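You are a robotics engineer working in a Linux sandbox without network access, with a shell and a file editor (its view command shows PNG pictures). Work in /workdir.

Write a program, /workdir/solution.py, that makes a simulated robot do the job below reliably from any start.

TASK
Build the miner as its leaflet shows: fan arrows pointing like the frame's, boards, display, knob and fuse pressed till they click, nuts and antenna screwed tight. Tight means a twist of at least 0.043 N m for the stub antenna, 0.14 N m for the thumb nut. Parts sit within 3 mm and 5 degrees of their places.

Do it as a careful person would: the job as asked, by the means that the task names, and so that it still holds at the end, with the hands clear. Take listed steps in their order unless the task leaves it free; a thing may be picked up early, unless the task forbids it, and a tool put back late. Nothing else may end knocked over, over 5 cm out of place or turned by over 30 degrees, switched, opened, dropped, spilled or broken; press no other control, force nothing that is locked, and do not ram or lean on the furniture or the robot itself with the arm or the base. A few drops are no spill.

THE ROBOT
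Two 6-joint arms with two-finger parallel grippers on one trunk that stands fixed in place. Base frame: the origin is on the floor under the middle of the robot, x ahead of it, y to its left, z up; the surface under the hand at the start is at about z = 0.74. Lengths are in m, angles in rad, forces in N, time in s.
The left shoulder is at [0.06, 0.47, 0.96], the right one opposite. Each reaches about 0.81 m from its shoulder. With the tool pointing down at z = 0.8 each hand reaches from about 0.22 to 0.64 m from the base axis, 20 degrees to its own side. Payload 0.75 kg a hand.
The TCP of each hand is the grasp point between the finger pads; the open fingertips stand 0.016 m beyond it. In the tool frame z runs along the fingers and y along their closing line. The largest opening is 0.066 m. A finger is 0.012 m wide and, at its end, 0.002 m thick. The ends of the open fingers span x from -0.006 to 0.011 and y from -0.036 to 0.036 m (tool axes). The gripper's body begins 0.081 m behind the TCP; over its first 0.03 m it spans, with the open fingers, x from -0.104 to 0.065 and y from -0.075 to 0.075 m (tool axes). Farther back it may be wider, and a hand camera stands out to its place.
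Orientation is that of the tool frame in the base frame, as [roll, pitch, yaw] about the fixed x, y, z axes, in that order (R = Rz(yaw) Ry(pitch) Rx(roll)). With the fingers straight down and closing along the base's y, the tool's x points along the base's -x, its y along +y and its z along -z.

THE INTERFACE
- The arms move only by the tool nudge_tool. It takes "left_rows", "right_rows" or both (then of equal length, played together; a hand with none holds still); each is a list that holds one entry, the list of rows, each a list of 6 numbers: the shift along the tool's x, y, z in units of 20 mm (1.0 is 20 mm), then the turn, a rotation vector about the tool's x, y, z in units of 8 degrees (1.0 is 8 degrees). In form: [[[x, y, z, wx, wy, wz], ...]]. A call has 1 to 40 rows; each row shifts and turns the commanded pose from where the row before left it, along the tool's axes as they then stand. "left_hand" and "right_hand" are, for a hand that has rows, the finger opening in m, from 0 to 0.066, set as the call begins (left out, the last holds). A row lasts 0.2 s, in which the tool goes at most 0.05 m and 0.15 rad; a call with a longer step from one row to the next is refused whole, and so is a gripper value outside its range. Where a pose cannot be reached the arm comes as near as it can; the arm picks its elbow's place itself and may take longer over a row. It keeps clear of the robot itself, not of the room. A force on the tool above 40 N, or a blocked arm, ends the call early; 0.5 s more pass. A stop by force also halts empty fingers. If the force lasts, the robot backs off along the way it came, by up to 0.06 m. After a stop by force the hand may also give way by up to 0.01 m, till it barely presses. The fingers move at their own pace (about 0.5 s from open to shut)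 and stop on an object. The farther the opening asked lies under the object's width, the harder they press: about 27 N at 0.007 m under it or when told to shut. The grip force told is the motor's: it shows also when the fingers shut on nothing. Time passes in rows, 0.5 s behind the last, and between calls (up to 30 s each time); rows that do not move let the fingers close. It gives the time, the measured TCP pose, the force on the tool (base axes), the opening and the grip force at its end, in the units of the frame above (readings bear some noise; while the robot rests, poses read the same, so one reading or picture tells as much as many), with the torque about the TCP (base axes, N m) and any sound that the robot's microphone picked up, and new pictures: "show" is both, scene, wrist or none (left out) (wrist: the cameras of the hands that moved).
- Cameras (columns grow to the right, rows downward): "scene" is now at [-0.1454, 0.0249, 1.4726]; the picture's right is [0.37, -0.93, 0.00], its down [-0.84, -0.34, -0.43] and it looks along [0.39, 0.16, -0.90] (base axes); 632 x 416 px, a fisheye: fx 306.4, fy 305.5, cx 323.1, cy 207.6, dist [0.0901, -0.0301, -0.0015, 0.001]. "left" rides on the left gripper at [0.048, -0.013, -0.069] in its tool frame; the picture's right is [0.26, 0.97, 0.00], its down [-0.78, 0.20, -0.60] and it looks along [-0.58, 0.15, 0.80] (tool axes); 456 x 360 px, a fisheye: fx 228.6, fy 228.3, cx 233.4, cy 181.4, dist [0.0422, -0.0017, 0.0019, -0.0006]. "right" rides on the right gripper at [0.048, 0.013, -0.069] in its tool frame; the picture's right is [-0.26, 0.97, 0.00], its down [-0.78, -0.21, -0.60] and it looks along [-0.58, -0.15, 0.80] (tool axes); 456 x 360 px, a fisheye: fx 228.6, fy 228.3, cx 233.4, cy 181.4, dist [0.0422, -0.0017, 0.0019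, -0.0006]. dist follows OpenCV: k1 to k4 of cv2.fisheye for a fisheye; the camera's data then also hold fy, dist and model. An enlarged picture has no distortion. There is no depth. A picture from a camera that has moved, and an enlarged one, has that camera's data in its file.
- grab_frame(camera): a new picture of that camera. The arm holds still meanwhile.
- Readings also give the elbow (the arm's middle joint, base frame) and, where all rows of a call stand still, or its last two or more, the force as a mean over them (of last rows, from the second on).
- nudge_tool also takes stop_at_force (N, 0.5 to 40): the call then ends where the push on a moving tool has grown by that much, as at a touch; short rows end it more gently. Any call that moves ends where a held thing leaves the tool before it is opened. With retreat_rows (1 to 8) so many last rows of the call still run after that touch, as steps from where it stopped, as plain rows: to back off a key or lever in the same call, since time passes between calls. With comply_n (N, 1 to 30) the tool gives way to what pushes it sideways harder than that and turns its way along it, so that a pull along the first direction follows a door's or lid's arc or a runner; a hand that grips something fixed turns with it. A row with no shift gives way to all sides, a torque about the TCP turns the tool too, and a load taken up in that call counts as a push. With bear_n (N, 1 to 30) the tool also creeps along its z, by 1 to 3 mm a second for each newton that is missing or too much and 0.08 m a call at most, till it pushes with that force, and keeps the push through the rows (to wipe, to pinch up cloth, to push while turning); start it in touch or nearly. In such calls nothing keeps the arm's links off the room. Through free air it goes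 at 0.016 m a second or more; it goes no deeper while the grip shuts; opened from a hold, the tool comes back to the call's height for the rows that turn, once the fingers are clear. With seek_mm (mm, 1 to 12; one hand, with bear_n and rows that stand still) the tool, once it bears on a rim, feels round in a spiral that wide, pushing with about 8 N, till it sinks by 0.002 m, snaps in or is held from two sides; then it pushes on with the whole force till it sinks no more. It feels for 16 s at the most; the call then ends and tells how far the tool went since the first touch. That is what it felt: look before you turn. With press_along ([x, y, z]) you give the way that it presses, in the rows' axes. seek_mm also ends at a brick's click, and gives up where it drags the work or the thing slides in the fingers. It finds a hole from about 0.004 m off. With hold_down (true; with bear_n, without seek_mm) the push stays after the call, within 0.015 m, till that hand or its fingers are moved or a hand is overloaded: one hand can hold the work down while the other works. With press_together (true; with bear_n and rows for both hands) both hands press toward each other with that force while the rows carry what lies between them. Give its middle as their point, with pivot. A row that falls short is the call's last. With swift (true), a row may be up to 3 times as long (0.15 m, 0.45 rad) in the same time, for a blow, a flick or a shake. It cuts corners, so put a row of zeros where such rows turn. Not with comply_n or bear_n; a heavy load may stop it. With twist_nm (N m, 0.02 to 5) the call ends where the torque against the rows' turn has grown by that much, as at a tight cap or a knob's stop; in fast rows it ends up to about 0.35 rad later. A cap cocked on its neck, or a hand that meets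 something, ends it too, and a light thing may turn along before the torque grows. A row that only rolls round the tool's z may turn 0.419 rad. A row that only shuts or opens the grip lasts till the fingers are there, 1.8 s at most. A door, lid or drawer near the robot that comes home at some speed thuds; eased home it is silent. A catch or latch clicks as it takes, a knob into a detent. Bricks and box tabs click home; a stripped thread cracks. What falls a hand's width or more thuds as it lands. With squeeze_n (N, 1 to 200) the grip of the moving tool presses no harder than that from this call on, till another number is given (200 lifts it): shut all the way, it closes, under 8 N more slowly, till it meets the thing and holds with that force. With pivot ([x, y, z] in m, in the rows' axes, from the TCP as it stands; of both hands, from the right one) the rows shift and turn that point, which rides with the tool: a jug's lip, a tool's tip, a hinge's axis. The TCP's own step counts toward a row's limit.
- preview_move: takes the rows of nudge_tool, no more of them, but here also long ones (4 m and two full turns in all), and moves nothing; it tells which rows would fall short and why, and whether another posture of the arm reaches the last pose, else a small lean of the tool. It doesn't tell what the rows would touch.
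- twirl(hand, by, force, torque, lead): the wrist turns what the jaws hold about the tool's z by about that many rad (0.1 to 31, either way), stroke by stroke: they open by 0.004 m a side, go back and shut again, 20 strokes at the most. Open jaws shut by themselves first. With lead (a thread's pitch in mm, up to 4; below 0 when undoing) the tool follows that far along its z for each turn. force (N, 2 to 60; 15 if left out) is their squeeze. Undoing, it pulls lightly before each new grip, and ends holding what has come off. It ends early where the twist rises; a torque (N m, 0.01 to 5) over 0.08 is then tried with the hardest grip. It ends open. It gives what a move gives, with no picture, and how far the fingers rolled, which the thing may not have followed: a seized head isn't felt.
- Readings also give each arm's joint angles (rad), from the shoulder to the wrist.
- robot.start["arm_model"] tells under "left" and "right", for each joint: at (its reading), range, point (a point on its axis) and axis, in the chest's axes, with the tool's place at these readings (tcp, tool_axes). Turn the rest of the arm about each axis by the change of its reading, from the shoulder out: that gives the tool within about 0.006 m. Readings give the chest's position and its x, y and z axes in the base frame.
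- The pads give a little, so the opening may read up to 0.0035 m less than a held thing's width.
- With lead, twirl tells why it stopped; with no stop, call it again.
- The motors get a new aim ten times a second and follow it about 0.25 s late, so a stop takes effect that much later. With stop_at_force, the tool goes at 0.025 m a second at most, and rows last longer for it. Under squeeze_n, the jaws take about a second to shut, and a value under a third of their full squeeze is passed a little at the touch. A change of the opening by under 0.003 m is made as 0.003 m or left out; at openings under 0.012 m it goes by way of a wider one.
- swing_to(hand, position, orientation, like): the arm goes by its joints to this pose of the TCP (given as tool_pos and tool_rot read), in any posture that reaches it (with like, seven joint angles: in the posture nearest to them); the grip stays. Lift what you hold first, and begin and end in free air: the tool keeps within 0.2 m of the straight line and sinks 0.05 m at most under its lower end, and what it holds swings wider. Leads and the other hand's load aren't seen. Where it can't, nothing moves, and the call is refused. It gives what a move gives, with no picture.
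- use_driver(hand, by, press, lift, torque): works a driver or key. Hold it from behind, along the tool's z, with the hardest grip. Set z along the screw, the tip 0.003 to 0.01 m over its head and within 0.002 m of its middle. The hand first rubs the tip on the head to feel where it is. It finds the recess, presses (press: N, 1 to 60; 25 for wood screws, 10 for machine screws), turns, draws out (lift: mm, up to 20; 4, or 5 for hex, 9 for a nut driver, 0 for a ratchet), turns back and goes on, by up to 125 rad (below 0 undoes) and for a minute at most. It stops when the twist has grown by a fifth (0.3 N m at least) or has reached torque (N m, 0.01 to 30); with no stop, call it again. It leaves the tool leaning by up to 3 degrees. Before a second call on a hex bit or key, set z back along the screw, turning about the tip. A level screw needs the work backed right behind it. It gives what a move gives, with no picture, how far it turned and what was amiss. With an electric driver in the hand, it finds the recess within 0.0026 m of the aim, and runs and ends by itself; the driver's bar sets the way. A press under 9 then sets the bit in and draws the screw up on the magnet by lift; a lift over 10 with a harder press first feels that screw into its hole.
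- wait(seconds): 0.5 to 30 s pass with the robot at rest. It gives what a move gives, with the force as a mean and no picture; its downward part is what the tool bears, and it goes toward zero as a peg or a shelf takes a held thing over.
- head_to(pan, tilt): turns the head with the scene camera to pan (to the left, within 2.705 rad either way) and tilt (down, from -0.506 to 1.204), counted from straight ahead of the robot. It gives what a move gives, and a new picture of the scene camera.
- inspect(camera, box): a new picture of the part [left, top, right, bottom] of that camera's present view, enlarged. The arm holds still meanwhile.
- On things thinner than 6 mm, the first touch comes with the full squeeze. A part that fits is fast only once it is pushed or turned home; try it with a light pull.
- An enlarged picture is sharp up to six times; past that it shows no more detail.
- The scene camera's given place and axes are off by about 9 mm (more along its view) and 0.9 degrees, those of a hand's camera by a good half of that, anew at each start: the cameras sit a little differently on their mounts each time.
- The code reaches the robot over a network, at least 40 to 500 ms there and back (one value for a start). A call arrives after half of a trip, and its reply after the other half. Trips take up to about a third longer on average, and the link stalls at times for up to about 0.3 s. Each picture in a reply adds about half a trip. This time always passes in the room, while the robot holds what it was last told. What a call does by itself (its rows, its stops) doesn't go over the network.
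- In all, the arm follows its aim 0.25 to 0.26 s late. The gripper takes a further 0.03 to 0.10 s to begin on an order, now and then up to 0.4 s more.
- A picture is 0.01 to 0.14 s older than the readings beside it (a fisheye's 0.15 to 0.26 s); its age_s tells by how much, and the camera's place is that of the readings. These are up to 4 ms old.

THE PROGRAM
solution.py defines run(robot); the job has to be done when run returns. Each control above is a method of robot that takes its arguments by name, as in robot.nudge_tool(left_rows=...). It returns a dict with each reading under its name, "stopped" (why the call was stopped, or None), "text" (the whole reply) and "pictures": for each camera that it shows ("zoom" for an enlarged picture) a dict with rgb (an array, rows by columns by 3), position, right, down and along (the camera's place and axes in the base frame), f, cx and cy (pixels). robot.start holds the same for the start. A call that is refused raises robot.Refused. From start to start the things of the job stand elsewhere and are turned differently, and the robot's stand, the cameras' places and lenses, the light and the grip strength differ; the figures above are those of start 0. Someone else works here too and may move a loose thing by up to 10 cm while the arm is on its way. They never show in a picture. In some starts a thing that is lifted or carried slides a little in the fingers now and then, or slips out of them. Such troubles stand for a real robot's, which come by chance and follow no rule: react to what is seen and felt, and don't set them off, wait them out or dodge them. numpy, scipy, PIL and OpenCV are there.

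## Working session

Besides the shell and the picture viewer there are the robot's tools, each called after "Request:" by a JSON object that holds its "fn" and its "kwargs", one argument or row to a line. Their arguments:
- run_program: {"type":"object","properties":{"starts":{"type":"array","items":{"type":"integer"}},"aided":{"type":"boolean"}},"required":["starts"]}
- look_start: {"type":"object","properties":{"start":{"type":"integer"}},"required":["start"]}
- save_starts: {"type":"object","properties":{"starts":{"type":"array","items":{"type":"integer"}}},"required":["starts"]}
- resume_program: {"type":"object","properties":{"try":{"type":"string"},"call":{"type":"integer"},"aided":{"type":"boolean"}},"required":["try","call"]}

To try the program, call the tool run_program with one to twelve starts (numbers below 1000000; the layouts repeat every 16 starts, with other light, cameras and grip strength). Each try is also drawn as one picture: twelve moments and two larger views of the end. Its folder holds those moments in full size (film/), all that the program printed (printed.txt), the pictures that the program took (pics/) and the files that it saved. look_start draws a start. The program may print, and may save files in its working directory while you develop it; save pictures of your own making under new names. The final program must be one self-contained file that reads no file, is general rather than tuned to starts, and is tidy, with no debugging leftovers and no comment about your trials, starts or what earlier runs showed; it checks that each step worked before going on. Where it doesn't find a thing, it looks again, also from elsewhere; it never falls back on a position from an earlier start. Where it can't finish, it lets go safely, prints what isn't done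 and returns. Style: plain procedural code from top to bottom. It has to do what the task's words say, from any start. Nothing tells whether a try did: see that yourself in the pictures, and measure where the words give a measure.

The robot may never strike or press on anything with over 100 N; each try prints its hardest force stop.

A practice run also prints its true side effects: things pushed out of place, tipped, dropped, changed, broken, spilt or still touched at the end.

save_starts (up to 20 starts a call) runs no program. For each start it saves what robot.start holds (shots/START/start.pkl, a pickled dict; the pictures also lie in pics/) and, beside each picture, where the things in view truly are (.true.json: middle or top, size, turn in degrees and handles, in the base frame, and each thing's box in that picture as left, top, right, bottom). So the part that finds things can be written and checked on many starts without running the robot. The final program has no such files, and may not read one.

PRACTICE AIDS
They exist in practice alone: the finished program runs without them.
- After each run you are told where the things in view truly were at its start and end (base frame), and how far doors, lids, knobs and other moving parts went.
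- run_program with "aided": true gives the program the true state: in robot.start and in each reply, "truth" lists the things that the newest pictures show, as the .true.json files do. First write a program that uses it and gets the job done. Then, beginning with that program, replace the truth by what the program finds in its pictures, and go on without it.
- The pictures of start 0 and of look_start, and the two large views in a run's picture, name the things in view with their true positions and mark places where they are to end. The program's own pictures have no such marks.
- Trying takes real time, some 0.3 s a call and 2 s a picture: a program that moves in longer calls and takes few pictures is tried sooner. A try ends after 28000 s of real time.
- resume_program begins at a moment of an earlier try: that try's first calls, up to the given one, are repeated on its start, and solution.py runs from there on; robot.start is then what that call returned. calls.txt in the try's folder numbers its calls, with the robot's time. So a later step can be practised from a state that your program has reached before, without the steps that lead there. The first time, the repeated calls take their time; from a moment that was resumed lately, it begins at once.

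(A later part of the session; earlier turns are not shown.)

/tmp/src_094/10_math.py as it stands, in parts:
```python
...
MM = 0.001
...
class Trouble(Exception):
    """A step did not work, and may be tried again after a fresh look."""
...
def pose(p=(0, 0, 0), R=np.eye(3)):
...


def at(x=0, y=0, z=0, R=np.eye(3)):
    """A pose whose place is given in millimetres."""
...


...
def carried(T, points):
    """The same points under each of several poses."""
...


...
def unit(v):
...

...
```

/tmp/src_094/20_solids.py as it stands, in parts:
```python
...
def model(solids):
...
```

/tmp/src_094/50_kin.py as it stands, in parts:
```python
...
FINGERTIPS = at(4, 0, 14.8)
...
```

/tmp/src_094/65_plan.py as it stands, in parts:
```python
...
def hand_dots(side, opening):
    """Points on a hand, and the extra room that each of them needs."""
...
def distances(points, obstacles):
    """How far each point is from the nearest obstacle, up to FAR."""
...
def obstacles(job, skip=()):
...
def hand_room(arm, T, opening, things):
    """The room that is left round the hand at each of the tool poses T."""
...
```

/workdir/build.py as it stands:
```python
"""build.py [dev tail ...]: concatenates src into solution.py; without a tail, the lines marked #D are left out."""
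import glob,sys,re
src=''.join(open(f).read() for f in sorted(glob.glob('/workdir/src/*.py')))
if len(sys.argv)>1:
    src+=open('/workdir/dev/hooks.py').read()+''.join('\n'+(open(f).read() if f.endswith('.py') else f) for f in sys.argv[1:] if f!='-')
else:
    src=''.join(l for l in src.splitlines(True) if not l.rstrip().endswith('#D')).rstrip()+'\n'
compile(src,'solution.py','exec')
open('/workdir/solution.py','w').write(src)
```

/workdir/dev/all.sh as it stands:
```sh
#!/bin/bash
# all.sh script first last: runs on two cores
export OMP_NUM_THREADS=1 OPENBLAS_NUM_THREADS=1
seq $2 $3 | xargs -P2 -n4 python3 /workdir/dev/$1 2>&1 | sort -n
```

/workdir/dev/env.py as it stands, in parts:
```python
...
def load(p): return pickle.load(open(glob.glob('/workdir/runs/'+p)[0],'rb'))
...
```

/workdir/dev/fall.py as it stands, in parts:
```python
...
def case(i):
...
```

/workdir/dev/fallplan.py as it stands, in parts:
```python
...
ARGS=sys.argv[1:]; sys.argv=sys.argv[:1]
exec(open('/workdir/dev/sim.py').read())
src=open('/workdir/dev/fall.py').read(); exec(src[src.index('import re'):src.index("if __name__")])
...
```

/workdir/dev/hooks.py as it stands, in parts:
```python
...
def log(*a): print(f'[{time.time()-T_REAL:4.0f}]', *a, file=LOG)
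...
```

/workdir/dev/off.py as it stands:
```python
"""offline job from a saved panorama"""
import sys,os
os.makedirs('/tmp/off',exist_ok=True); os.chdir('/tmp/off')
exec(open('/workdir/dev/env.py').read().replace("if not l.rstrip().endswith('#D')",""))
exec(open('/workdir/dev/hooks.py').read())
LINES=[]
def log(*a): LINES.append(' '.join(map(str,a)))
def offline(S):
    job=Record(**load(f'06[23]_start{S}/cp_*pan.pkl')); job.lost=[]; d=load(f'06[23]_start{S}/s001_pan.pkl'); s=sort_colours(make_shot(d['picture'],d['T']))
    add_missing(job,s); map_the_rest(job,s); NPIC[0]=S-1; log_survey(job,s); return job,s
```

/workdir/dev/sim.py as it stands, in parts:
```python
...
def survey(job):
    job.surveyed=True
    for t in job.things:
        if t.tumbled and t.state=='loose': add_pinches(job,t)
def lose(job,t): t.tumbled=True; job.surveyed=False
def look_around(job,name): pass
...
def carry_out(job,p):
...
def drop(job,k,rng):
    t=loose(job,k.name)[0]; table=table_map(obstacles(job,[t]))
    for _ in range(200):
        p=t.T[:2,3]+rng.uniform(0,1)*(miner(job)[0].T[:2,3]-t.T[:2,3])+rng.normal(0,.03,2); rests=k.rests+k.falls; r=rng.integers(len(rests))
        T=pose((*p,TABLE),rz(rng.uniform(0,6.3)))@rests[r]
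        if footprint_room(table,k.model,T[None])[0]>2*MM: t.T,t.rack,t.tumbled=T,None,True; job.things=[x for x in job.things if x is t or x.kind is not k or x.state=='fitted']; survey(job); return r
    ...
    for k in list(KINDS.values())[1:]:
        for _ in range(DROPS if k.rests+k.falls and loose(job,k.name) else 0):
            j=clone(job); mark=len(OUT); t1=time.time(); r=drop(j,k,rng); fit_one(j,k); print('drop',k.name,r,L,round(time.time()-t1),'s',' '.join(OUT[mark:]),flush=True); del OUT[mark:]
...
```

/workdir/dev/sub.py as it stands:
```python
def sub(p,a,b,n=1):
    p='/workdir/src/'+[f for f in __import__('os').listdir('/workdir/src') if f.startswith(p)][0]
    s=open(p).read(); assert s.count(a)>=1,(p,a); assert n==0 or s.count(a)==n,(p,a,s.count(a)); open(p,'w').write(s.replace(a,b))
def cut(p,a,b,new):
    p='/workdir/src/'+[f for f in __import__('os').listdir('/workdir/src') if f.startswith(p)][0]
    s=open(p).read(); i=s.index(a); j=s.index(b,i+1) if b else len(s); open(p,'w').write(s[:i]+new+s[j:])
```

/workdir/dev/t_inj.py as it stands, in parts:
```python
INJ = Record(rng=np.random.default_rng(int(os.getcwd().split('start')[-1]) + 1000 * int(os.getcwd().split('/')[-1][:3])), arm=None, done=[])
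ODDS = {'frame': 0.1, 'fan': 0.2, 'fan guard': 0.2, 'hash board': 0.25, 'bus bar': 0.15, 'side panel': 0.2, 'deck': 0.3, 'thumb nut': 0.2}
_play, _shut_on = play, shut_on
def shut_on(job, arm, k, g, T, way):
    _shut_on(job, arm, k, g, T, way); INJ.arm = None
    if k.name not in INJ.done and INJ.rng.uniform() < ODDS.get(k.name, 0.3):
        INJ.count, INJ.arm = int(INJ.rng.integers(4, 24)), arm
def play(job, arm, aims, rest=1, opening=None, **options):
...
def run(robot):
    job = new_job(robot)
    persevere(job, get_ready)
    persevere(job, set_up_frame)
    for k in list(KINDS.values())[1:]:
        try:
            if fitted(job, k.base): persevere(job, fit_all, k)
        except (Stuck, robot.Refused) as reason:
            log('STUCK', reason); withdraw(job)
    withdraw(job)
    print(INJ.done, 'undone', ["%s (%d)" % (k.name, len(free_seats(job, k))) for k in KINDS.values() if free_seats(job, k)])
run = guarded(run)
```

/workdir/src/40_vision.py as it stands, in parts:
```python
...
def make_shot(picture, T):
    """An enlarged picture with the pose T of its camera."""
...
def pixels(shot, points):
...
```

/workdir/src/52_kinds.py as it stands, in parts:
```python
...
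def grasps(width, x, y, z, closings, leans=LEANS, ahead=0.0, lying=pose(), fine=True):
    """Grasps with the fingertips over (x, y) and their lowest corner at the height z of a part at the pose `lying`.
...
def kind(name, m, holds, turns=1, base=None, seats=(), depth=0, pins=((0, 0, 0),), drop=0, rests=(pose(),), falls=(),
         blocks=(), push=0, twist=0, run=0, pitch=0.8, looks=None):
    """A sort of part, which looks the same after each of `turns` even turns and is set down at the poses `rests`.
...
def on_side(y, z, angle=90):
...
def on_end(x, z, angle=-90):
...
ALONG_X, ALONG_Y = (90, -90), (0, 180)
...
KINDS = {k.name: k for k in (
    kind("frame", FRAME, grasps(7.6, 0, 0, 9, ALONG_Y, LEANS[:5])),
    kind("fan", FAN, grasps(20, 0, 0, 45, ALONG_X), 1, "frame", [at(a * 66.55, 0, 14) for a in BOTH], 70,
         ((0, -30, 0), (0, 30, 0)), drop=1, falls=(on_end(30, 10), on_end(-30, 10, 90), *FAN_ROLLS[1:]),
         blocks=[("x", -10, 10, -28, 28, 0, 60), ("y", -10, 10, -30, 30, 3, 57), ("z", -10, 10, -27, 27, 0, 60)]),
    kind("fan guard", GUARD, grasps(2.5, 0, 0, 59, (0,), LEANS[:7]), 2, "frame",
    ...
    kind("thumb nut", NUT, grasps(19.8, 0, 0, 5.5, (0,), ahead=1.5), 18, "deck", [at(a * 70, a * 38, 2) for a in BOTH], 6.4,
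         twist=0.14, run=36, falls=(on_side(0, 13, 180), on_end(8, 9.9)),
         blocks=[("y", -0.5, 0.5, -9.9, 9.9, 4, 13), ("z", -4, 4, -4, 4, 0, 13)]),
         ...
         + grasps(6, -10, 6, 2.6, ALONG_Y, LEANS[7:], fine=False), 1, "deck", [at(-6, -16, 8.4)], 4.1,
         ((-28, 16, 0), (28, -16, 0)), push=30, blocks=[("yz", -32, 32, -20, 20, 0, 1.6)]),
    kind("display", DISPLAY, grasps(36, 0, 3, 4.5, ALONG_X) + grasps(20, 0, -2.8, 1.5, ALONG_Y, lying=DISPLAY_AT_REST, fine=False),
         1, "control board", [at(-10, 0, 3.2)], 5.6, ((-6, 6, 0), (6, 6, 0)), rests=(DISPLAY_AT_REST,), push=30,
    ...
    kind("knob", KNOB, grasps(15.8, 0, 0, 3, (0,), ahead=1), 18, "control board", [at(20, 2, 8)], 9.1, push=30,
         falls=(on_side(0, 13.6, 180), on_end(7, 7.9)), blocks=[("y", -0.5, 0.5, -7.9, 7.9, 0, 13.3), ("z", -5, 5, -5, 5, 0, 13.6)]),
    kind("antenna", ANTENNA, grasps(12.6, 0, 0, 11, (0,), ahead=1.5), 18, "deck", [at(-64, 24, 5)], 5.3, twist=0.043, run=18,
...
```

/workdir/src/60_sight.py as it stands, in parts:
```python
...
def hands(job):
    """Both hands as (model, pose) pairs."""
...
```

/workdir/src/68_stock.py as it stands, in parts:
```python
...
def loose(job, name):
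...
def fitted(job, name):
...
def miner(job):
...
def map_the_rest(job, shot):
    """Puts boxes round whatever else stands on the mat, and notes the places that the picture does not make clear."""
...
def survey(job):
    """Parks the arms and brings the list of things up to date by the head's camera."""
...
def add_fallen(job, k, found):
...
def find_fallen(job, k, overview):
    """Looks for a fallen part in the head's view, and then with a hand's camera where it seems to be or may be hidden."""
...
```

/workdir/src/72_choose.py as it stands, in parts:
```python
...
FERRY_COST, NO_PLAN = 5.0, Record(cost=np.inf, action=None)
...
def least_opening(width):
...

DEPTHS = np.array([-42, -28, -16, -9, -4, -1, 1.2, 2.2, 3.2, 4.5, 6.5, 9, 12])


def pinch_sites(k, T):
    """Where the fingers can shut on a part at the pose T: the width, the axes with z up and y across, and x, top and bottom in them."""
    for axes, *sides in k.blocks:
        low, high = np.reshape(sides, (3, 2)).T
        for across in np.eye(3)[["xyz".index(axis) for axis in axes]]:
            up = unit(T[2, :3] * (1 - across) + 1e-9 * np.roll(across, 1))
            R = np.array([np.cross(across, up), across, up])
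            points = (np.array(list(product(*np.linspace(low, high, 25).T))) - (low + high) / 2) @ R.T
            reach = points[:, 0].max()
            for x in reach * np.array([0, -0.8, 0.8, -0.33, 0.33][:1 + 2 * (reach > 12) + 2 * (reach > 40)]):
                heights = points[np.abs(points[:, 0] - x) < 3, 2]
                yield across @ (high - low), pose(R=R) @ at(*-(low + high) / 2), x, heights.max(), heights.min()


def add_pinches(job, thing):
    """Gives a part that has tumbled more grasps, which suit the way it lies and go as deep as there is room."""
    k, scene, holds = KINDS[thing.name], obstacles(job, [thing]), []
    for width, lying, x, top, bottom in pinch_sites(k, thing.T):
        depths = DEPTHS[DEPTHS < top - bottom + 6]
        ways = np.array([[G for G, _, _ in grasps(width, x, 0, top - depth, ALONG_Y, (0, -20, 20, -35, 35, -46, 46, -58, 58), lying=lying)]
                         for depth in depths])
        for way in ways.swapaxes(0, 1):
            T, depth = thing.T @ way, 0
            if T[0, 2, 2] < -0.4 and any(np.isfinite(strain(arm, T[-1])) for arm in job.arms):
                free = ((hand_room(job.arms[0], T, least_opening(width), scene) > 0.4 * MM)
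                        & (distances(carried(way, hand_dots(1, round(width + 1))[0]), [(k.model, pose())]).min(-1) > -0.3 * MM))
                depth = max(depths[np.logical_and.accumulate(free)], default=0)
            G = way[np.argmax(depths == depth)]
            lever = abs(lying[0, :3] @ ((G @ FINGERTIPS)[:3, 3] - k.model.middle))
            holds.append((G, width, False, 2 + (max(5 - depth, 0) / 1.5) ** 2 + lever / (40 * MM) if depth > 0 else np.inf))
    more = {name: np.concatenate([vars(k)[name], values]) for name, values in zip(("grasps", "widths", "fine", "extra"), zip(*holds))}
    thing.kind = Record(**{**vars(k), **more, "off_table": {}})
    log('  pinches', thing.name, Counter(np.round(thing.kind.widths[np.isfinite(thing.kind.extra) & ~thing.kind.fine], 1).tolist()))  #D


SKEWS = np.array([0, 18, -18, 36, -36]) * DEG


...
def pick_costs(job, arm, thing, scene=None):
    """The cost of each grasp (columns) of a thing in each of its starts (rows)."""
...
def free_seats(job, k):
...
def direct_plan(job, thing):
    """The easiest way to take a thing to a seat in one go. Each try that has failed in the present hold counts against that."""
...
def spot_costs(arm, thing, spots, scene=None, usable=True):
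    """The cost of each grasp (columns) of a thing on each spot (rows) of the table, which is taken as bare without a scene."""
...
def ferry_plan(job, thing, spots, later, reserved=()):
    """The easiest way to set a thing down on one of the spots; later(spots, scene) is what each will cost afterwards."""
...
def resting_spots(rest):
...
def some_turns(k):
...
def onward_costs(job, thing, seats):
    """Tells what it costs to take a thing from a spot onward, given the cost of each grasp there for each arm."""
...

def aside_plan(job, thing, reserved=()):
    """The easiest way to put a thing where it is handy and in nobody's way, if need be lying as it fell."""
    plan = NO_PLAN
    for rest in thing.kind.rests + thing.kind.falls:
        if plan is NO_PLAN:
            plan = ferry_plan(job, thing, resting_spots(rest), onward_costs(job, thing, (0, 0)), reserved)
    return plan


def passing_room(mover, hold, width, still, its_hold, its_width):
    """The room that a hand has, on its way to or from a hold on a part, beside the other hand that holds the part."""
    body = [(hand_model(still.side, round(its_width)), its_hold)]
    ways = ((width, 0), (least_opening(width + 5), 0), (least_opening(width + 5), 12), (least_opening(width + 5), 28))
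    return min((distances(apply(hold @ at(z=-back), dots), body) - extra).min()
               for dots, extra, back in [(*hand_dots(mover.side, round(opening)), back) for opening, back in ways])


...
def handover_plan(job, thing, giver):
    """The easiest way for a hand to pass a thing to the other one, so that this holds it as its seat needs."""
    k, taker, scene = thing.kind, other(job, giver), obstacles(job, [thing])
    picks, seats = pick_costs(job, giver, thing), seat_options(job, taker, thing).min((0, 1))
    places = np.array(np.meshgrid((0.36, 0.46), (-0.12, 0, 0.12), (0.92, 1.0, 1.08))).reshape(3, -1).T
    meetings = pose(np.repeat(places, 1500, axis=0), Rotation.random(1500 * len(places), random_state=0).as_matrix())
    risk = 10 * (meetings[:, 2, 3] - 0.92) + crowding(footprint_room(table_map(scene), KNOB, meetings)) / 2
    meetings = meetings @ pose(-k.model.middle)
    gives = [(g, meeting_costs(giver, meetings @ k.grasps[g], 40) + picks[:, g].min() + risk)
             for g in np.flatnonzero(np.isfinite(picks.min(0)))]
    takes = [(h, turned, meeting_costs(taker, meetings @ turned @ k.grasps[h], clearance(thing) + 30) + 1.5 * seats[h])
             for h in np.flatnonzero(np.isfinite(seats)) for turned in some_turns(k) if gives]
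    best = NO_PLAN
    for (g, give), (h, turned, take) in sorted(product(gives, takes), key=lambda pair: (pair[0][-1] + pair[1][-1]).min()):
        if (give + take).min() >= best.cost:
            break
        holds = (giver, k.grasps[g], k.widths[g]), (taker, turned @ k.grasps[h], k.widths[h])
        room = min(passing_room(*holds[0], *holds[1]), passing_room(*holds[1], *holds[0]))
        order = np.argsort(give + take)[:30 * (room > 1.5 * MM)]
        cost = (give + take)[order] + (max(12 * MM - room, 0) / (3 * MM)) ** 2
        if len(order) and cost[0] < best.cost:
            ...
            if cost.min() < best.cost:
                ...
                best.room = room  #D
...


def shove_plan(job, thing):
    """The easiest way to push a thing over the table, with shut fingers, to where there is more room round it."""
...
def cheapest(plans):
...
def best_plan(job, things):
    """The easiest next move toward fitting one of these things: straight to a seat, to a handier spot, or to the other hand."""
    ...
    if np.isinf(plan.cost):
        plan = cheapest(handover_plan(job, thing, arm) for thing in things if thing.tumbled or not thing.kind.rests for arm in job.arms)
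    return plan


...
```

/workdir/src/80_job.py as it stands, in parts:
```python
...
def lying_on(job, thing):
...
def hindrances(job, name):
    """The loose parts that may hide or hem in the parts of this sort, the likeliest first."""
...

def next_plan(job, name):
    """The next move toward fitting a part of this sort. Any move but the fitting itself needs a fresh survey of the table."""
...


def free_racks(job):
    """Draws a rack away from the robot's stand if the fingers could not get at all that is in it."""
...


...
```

```bash
cd /workdir && cat > /tmp/t6.py <<'EOF'
import sys
sys.argv=['x']
exec(open('/workdir/dev/fallplan.py').read())
i=6
job,shot,k,near=case(i); T=pickle.load(open(f'/tmp/off/fallen{i}.pkl','rb'))
add_fallen(job,k,Record(T=T,niche=None,mark=0)); map_the_rest(job,shot); t=job.things[-1]
survey(job)
for n in range(4):
    t0=time.time()
    try: p=next_plan(job,k.name)
    except Trouble as e:
        print(e,time.time()-t0)
        for a in job.arms: print(np.flatnonzero(np.isfinite(pick_costs(job,a,t)[0])))
        print(LINES[-1]); break
    print(p.action.__name__,p.thing is t,p.cost,time.time()-t0); carry_out(job,p)
EOF
python3 /tmp/t6.py 2>&1 | tail -20
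```

```text
fit_part False 0.566469568698244 1.098418951034546
fit_part False 0.6202496158226634 0.20989584922790527
no hand can take the hash board to its place 122.43874311447144
[]
[]
  pinches hash board Counter()
```

```bash
cd /workdir && cat > /tmp/e3.py <<'EOF'
exec(open('dev/sub.py').read())
cut('80','def next_plan','def free_racks','''def moves(job, name, free):
    """The moves that may bring one of the `free` parts of a sort nearer to its place, the most useful first."""
    for thing in [t for t in free if t.tumbled]:
        yield best_plan(job, [thing])
        yield aside_plan(job, thing, [(thing.model, thing.T)])
    orderly = [t for t in free if not t.tumbled]
    yield best_plan(job, orderly)
    for thing in hindrances(job, name) + orderly:
        yield aside_plan(job, thing, [(thing.model, thing.T)])
    yield cheapest(shove_plan(job, thing) for thing in free if not thing.rack and thing.kind.rests + thing.kind.falls)


def next_plan(job, name):
    """The next move toward fitting a part of this sort. Any move but the fitting itself needs a fresh survey of the table."""
    for held in [arm.held for arm in job.arms if arm.held]:
        plan = best_plan(job, [held]) if held.name == name else NO_PLAN
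        return aside_plan(job, held) if np.isinf(plan.cost) else plan
    if not loose(job, name) and job.surveyed:
        look_around(job, name)
    for thing in filter(on_its_thread, loose(job, name)):
        return direct_plan(job, thing)
    free = [t for t in loose(job, name) if t.rack is miner(job)[0]] or [t for t in loose(job, name) if not lying_on(job, t)]
    if not job.surveyed:
        plan = cheapest(direct_plan(job, thing) for thing in [t for t in free if t.tumbled] or free)
        if plan.cost <= FERRY_COST:
            return plan
        survey(job)
        return next_plan(job, name)
    for plan in moves(job, name, free):
        if np.isfinite(plan.cost):
            return plan
    for thing in free:
        lose(job, thing)
    job.lost += [name] * (not free)
    raise Trouble(("no hand can take the %s to its place" if free else "a %s is not to be found") % name)


''')
EOF
python3 /tmp/e3.py; export OMP_NUM_THREADS=1 OPENBLAS_NUM_THREADS=1; python3 dev/fallplan.py 6 12; (DROPS=2 timeout 560 dev/all.sh sim.py 16 19 > /tmp/drops.txt; grep -c drop /tmp/drops.txt; sort /tmp/drops.txt | cut -c1-170)
```

```text
6 hash board [316.  49. 763.] up [0.04 0.91 0.41] False ['{56.4: 3})'] 6+3s >boarR9 HANDboarR11/r13/z0.90
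12 side panel [482. 190. 756.] up [-0.22  0.97  0.09] False ['{19.8: 4})'] 0+0s FAIL[side panel @[482. 152.] l:4 room-47.2 table lean83 seat0, r:reach0]
0
```

```bash
cd /workdir && pkill -f sim.py; export OMP_NUM_THREADS=1 OPENBLAS_NUM_THREADS=1; (DROPS=2 timeout 280 python3 dev/sim.py 16 > /tmp/d16.txt 2>&1 & DROPS=2 timeout 280 python3 dev/sim.py 19 > /tmp/d19.txt 2>&1; wait); cat /tmp/d16.txt /tmp/d19.txt | cut -c1-170
```

```text
drop fan 4 16 3 s >fanL18
drop fan 4 16 2 s >fanL12
drop fan guard 0 16 2 s HANDguarL14/r27/z0.89
drop fan guard 0 16 2 s HANDguarL14/r17/z0.89
drop hash board None 16 1 s 
drop hash board None 16 1 s 
drop bus bar 1 16 3 s HANDbarL12/r9/z0.92
drop bus bar 1 16 5 s HANDbarL12/r9/z0.92
drop deck 0 16 1 s 
drop deck 0 16 1 s 
drop thumb nut 1 16 12 s >nutR6 >nutR6 >nutR6 >nutR6 >nutR6 >nutR6 >nutR6 FAIL[thumb nut @[ 475. -150.] l:4 room41.7 table lean58 seat0, r:193 room43.0 table lean20 seat0
drop thumb nut 2 16 17 s >nutR8 >nutR17 >nutR6 >nutR6 >nutR6 >nutR6 >nutR6 FAIL[thumb nut @[ 500. -150.] l:reach0, r:172 room43.0 table lean35 seat0]
drop control board 0 16 1 s 
drop control board 0 16 2 s 
drop display 0 16 8 s >dispR15
drop display 1 16 2 s HANDdispR23/r9/z0.92
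drop knob 2 16 30 s >knobR17 HANDknobR31/r3/z0.92
drop knob 2 16 2 s knobR8
drop antenna 1 16 1 s >anteR13
drop antenna 1 16 1 s >anteR12
drop fuse 2 16 34 s >fuseR17 >fuseR6 >fuseR6 >fuseR6 >fuseR6 >fuseR6 >fuseR6 FAIL[fuse @[ 262. -150.] l:2 room-15.2 fan lean44 seat0, r:37 room24.2 table lean58 seat1]
drop fuse 2 16 87 s SHOVEfuseR SHOVEfuseR >fuseR25 fuseL9
16 234 s [280.  40.] 90 draw >knobL0 >framL0 >nutR7 >anteR6 fuseR10
drop fan 4 19 2 s HANDfanL8/r11/z0.90
drop fan 3 19 2 s >fanL12
drop fan guard 0 19 1 s HANDguarL16/r25/z0.90
drop fan guard 0 19 1 s HANDguarL16/r37/z0.90
drop hash board 1 19 8 s HANDboarL11/r18/z0.89
drop hash board 0 19 7 s HANDboarL11/r14/z0.90
drop bus bar 1 19 9 s HANDbarR12/r9/z0.92
drop bus bar 1 19 2 s >barR16
drop deck 0 19 1 s 
drop deck 0 19 0 s 
drop thumb nut 2 19 8 s >nutL10 >nutL7 >nutL14
drop thumb nut 0 19 2 s >nutL7
drop control board 0 19 0 s 
drop control board 0 19 0 s 
drop display 0 19 1 s >dispR8
drop display 1 19 3 s HANDdispR24/r7/z0.92
drop knob 2 19 57 s >knobR13 >knobR7 >knobR17 HANDknobR30/r3/z0.92
drop knob 2 19 4 s knobR8
drop antenna 0 19 4 s >anteR6
drop antenna 0 19 4 s >anteR7
drop fuse 2 19 30 s SHOVEfuseR >fuseR25 fuseR9
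drop fuse 0 19 8 s fuseR9
19 183 s [320.  40.] -165 draw >framL1 >deckR0 >nutR7 >boarR0 FAIL[thumb nut unseen] >anteR1 >dispR12 >anteR7 >fuseR15 fuseR9
```

```bash
cd /workdir && cat > /tmp/e4.py <<'EOF'
exec(open('dev/sub.py').read())
cut('72','DEPTHS = ','SKEWS = ','''DEPTHS = np.array([-42, -28, -16, -9, -4, -1, 1.2, 2.2, 3.2, 4.5, 6.5, 9, 12])
STEEP_LEANS = (0, -20, 20, -35, 35, -46, 46, -58, 58)


def pinch_sites(k, T):
    """Where the fingers can shut on a part at the pose T.

    Gives the width, the part's pose in axes that have y across it and z upward, and x, top and bottom in these."""
    for axes, *sides in k.blocks:
        low, high = np.reshape(sides, (3, 2)).T
        for across in np.eye(3)[["xyz".index(axis) for axis in axes]]:
            up = unit(T[2, :3] * (1 - across) + 1e-9 * np.roll(across, 1))
            R = np.array([np.cross(across, up), across, up])
            points = (np.array(list(product(*np.linspace(low, high, 25).T))) - (low + high) / 2) @ R.T
            reach = points[:, 0].max()
            for x in reach * np.array([0, -0.8, 0.8, -0.33, 0.33][:1 + 2 * (reach > 12) + 2 * (reach > 40)]):
                heights = points[np.abs(points[:, 0] - x) < 3, 2]
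                yield across @ (high - low), pose(R=R) @ at(*-(low + high) / 2), x, heights.max(), heights.min()


def with_pinches(job, name, T, scene):
    """A sort of part with more grasps, which suit the way it lies at the pose T and go as deep as there is room."""
    k, holds = KINDS[name], []
    for width, lying, x, top, bottom in pinch_sites(k, T):
        depths = DEPTHS[DEPTHS < top - bottom + 6]
        ways = np.array([[G for G, *_ in grasps(width, x, 0, top - depth, ALONG_Y, STEEP_LEANS, lying=lying)] for depth in depths])
        for way in ways.swapaxes(0, 1):
            depth = 0
            if (T @ way[0])[2, 2] < -0.4:
                round_hand = hand_room(job.arms[0], T @ way, least_opening(width), scene)
                from_part = distances(carried(way, hand_dots(1, round(width + 1))[0]), [(k.model, pose())]).min(-1)
                depth = max(depths[np.logical_and.accumulate((round_hand > 0.4 * MM) & (from_part > -0.3 * MM))], default=0)
            G = way[np.argmax(depths == depth)]
            off_centre = abs(lying[0, :3] @ ((G @ FINGERTIPS)[:3, 3] - k.model.middle)) / (40 * MM)
            holds.append((G, width, False, 2 + off_centre + (max(5 - depth, 0) / 1.5) ** 2 if depth > 0 else np.inf))
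    more = {field: np.concatenate([vars(k)[field], values]) for field, values in zip(("grasps", "widths", "fine", "extra"), zip(*holds))}
    log('  pinches', name, Counter([round(h[1], 1) for h in holds if np.isfinite(h[3])]))  #D
    return Record(**{**vars(k), **more, "off_table": {}})


''')
sub('68','        add_pinches(job, thing)\n','        thing.kind = with_pinches(job, thing.name, thing.T, obstacles(job, [thing]))\n')
cut('72','def aside_plan','def passing_room','''def aside_plan(job, thing, reserved=()):
    """The easiest way to put a thing where it is handy and in nobody's way.

    If it cannot be set upright, it is laid so that the next grasp can do that, or at least is easy."""
    k = thing.kind
    plans = [ferry_plan(job, thing, resting_spots(rest), onward_costs(job, thing, (0, 0)), reserved) for rest in k.rests]
    for spots in map(resting_spots, k.falls if cheapest(plans) is NO_PLAN else ()):
        then = Record(**{**vars(thing), "kind": with_pinches(job, k.name, spots[0], [])})
        righting = [np.minimum(spot_costs(arm, then, resting_spots(k.rests[0])).min(0), 15) if k.rests else 0 for arm in job.arms]
        plans.append(ferry_plan(job, thing, spots, onward_costs(job, then, righting), reserved))
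    return cheapest(plans)


''')
sub('72','''             for h in np.flatnonzero(np.isfinite(seats)) for turned in some_turns(k) if gives]''','''             for h in np.flatnonzero(np.isfinite(seats)) for turned in k.turns if gives]''')
sub('52','''push=30,
         falls=(on_side(0, 18.7, 180), on_end(12.5, 9.55)), blocks=''','''push=30,
         blocks=''')
p='/workdir/dev/sim.py'; s=open(p).read()
s=s.replace("add_pinches(job,t)","t.kind=with_pinches(job,t.name,t.T,obstacles(job,[t]))")
s=s.replace("if k.rests+k.falls and loose(job,k.name) else 0","if k.rests+k.falls and loose(job,k.name) and os.environ.get('ONLY',k.name).count(k.name) else 0")
s=s.replace("r=rng.integers(len(rests))","r=len(rests)-1-rng.integers(max(len(k.falls),1))")
open(p,'w').write(s)
EOF
python3 /tmp/e4.py; export OMP_NUM_THREADS=1 OPENBLAS_NUM_THREADS=1 ONLY='thumb nut,knob'; (DROPS=3 timeout 200 python3 dev/sim.py 16 > /tmp/d16.txt 2>&1 & DROPS=3 timeout 200 python3 dev/sim.py 19 > /tmp/d19.txt 2>&1; wait); cat /tmp/d16.txt /tmp/d19.txt | cut -c1-170
```

```text
drop thumb nut 1 16 28 s >nutR29 >nutR29 >nutR29 >nutR29 >nutR29 >nutR29 >nutR29 FAIL[thumb nut @[450. -90.] l:35 room43.0 table lean35 seat0, r:159 room43.0 table lean35
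drop thumb nut 2 16 6 s >nutR12 >nutR12
drop thumb nut 1 16 9 s >nutR29 >nutR20 >nutR12
drop thumb nut 1 19 31 s >knobR1 SHOVEnutR >nutR30 >nutR19 >nutR12
drop thumb nut 2 19 7 s >nutR14 >nutR12
drop thumb nut 1 19 39 s SHOVEnutL >nutL30 >nutL29 >nutL19 >nutL12
```

```bash
cd /workdir && cat > /tmp/e5.py <<'EOF'
exec(open('dev/sub.py').read())
cut('72','def aside_plan','def passing_room','''def aside_plan(job, thing, reserved=()):
    """The easiest way to put a thing where it is handy and in nobody's way.

    If it cannot be set upright, it is laid so that the next grasp can bring it nearer to that, or at least is easy."""
    k = thing.kind
    plans = [ferry_plan(job, thing, resting_spots(rest), onward_costs(job, thing, (0, 0)), reserved) for rest in k.rests]
    for n, spots in enumerate(map(resting_spots, k.falls if cheapest(plans) is NO_PLAN else ())):
        then, righting = Record(**{**vars(thing), "kind": with_pinches(job, k.name, spots[0], [])}), [30 * len(k.rests)] * 2
        for step, rest in enumerate(k.rests and k.rests + k.falls[:min(n, 1)]):
            righting = np.minimum(righting, np.transpose([spot_costs(arm, then, resting_spots(rest)).min(0) + 15 * step for arm in job.arms]))
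        plans.append(ferry_plan(job, thing, spots, onward_costs(job, then, np.transpose(righting)), reserved))
    return cheapest(plans)


''')
sub('72','for thing in things if thing.tumbled or not thing.kind.rests for arm in job.arms)','''for thing in things for arm in job.arms
                        if (thing.tumbled or not thing.kind.rests) and len(thing.kind.turns) <= 2)''')
sub('52','falls=(on_side(0, 13, 180), on_end(8, 9.9))','falls=(on_end(8, 9.9), on_side(0, 13, 180))')
sub('52','falls=(on_side(0, 13.6, 180), on_end(7, 7.9))','falls=(on_end(7, 7.9), on_side(0, 13.6, 180))')
EOF
python3 /tmp/e5.py; export OMP_NUM_THREADS=1 OPENBLAS_NUM_THREADS=1 ONLY='thumb nut,knob,hash board'; (DROPS=2 timeout 240 python3 dev/sim.py 16 > /tmp/d16.txt 2>&1 & DROPS=2 timeout 240 python3 dev/sim.py 21 > /tmp/d19.txt 2>&1; wait); cat /tmp/d16.txt /tmp/d19.txt | cut -c1-170
```

```text
drop hash board None 16 0 s 
drop hash board None 16 0 s 
drop thumb nut 1 16 1 s >nutL13
drop thumb nut 1 16 2 s >nutL13
drop knob 2 16 19 s >knobL40 >knobL40 >knobL19 knobR8
drop knob 1 16 7 s >knobL12 knobL8
16 46 s [280.  40.] 90 draw >knobL0 >framL0 >nutR7 >anteR6 fuseR10
drop hash board None 21 1 s 
drop hash board None 21 1 s 
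drop thumb nut 2 21 4 s >nutR18 >nutR12
drop thumb nut 1 21 1 s >nutR12
drop knob 1 21 8 s >knobR12 knobR8
drop knob 2 21 7 s >knobR18 knobR8
21 39 s [260.  20.] 90 >framR4 >fanL9 barR11 >barR14 >nutL11 >fuseR15 fuseL9
```

```bash
cd /workdir && cat > /tmp/t7.py <<'EOF'
import sys
sys.argv=['x']
exec(open('/workdir/dev/fallplan.py').read())
def watch(*a,**k): pass
for i in (6,25,18,0):
    job,pan,k,near=case(i); job.searches=0; job.last_seen={k.name:near}; LINES.clear()
    def shoot(job,eye,p,margin):
        u,v=pixels(pan,p); h=int(margin/pan.grain); u,v=int(u)-h,int(v)-h
        s=make_shot(dict(rgb=pan.rgb[v:v+2*h,u:u+2*h].copy(),f=pan.f,cx=pan.centre[0]-u,cy=pan.centre[1]-v),pan.T); s.eye,s.hands=job.head,hands(job); return s
    t0=time.time(); map_the_rest(job,pan); find_fallen(job,k,pan); print(i,round(time.time()-t0),'\n'.join(l for l in LINES if 'rival' in l or 'FOUND' in l))
EOF
python3 /tmp/t7.py 2>&1 | tail -40
```

```text
6 23    rival hash board [317.  49. 760.] 66 [0.41 0.64 0.44 0.67] False
   rival hash board [317.  49. 760.] 66 [0.42 0.65 0.41 0.65] False
   rival hash board [299.  41. 781.] 3 [0.   0.16 0.   0.16] True
   rival hash board [392. -18. 782.] 4 [0.   0.21 0.   0.24] False
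   rival hash board [387. -11. 794.] 3 [0.   0.26 0.   0.27] False
   rival hash board [422. -28. 787.] 1 [0.   0.15 0.   0.23] False
  FOUND hash board [317.  49. 760.] up [0.03 0.91 0.41] snapped False False 0.85
25 10    rival bus bar [466. -84. 745.] 1 [0.44 0.85 0.44 0.85] False
   rival bus bar [466. -84. 745.] 179 [0.44 0.85 0.44 0.85] False
   rival bus bar [463. -84. 750.] 179 [0.44 0.85 0.44 0.85] False
   rival bus bar [462. -84. 751.] 1 [0.44 0.85 0.44 0.85] False
   rival bus bar [465. -84. 747.] 60 [0.16 0.46 0.15 0.45] False
   rival bus bar [464. -84. 748.] 179 [0.44 0.85 0.44 0.85] False
   rival bus bar [466. -84. 746.] 1 [0.44 0.85 0.44 0.85] False
   rival bus bar [451. -82. 771.] 100 [0.19 0.64 0.2  0.64] False
   rival bus bar [464. -82. 748.] 87 [0.22 0.73 0.22 0.73] False
   rival bus bar [442. -82. 765.] 95 [0.16 0.58 0.16 0.58] False
   rival bus bar [270. -25. 817.] 3 [0.   0.38 0.   0.  ] True
  FOUND bus bar [466. -85. 744.] up [0. 0. 1.] snapped True False 0.88
18 7    rival thumb nut [ 613. -394.  748.] 41 [0.61 0.74 0.6  0.74] False
   rival thumb nut [ 614. -395.  746.] 40 [0.61 0.74 0.6  0.74] False
   rival thumb nut [ 615. -394.  748.] 134 [0.52 0.69 0.51 0.69] False
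   rival thumb nut [ 617. -394.  746.] 49 [0.5  0.73 0.48 0.73] False
   rival thumb nut [ 615. -395.  745.] 40 [0.6  0.74 0.59 0.74] False
   rival thumb nut [ 613. -394.  747.] 40 [0.59 0.73 0.59 0.73] False
   rival thumb nut [ 615. -394.  748.] 133 [0.54 0.71 0.53 0.71] False
   rival thumb nut [ 617. -395.  746.] 49 [0.42 0.69 0.41 0.69] False
   rival thumb nut [255.  75. 835.] 1 [0.   0.11 0.   0.  ] True
   rival thumb nut [294. -82. 836.] 0 [0.   0.11 0.   0.  ] True
  FOUND thumb nut [ 613. -394.  748.] up [ 0.66 -0.    0.75] snapped False False 1.21
0 9    rival knob [426.  89. 751.] 4 [0.3  0.63 0.16 0.63] False
   rival knob [423.  88. 756.] 2 [0.29 0.62 0.19 0.62] False
   rival knob [429.  89. 748.] 6 [0.28 0.6  0.12 0.6 ] False
   rival knob [427.  89. 750.] 6 [0.29 0.61 0.13 0.61] False
   rival knob [427.  87. 757.] 44 [0.15 0.45 0.03 0.45] False
   rival knob [423.  88. 755.] 3 [0.29 0.62 0.18 0.62] False
   rival knob [427.  89. 751.] 5 [0.3  0.63 0.15 0.63] False
   rival knob [419.  88. 761.] 111 [0.   0.52 0.1  0.52] False
   rival knob [417.  87. 767.] 93 [0.   0.5  0.08 0.5 ] False
  FOUND knob [423.  88. 756.] up [0.04 0.   1.  ] snapped False False 0.48
```

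```bash
cd /workdir && python3 - <<'EOF'
p='dev/t_inj.py'; s=open(p).read()
s=s.replace("ODDS = {'frame': 0.1, 'fan': 0.2, 'fan guard': 0.2, 'hash board': 0.25, 'bus bar': 0.15, 'side panel': 0.2, 'deck': 0.3, 'thumb nut': 0.2}",
"""START = int(os.getcwd().split('start')[-1])
NAMES = ['fan', 'fan guard', 'hash board', 'bus bar'] if START in (16, 21, 27, 19, 22, 25) else ['deck', 'thumb nut', 'control board', 'display', 'knob', 'antenna', 'fuse']
ODDS = {'frame': 0, 'fan': 0.6, 'fan guard': 0.7, 'hash board': 0.5, 'bus bar': 0.6, 'side panel': 0.2, 'deck': 0.3, 'thumb nut': 0.6}
def screw(job, work): work.arm.held = None""")
s=s.replace("ODDS.get(k.name, 0.3)","ODDS.get(k.name, 0.7)").replace("if fitted(job, k.base):","if fitted(job, k.base) and k.name in NAMES:").replace("KINDS.values() if free_seats(job, k)]","KINDS.values() if free_seats(job, k) and k.name in NAMES]")
s=s.replace("INJ.rng.integers(4, 24)","INJ.rng.integers(5, 26)")
open(p,'w').write(s)
EOF
python3 build.py dev/t_inj.py && cat dev/ev.sh
```

```text
#!/bin/bash
# ev.sh RUN: one line of events per start
for d in /workdir/runs/$1*; do echo "== $(basename $d) L$(( ${d##*start} % 16 )) $(tail -1 $d/log.txt | cut -c1-6) fitted $(grep -c FITTED $d/log.txt) pokes $(grep -c poked $d/log.txt)"
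grep -E "INJECT|TROUBLE|ERROR|DRAW|REFUSED|gone|stopped|thud|crack|STUCK|HAND" $d/log.txt | sed -E 's/ +/ /g; s/; the commanded pose.*//; s/line [0-9]+, in //g' | cut -c1-${2:-190}; done
```

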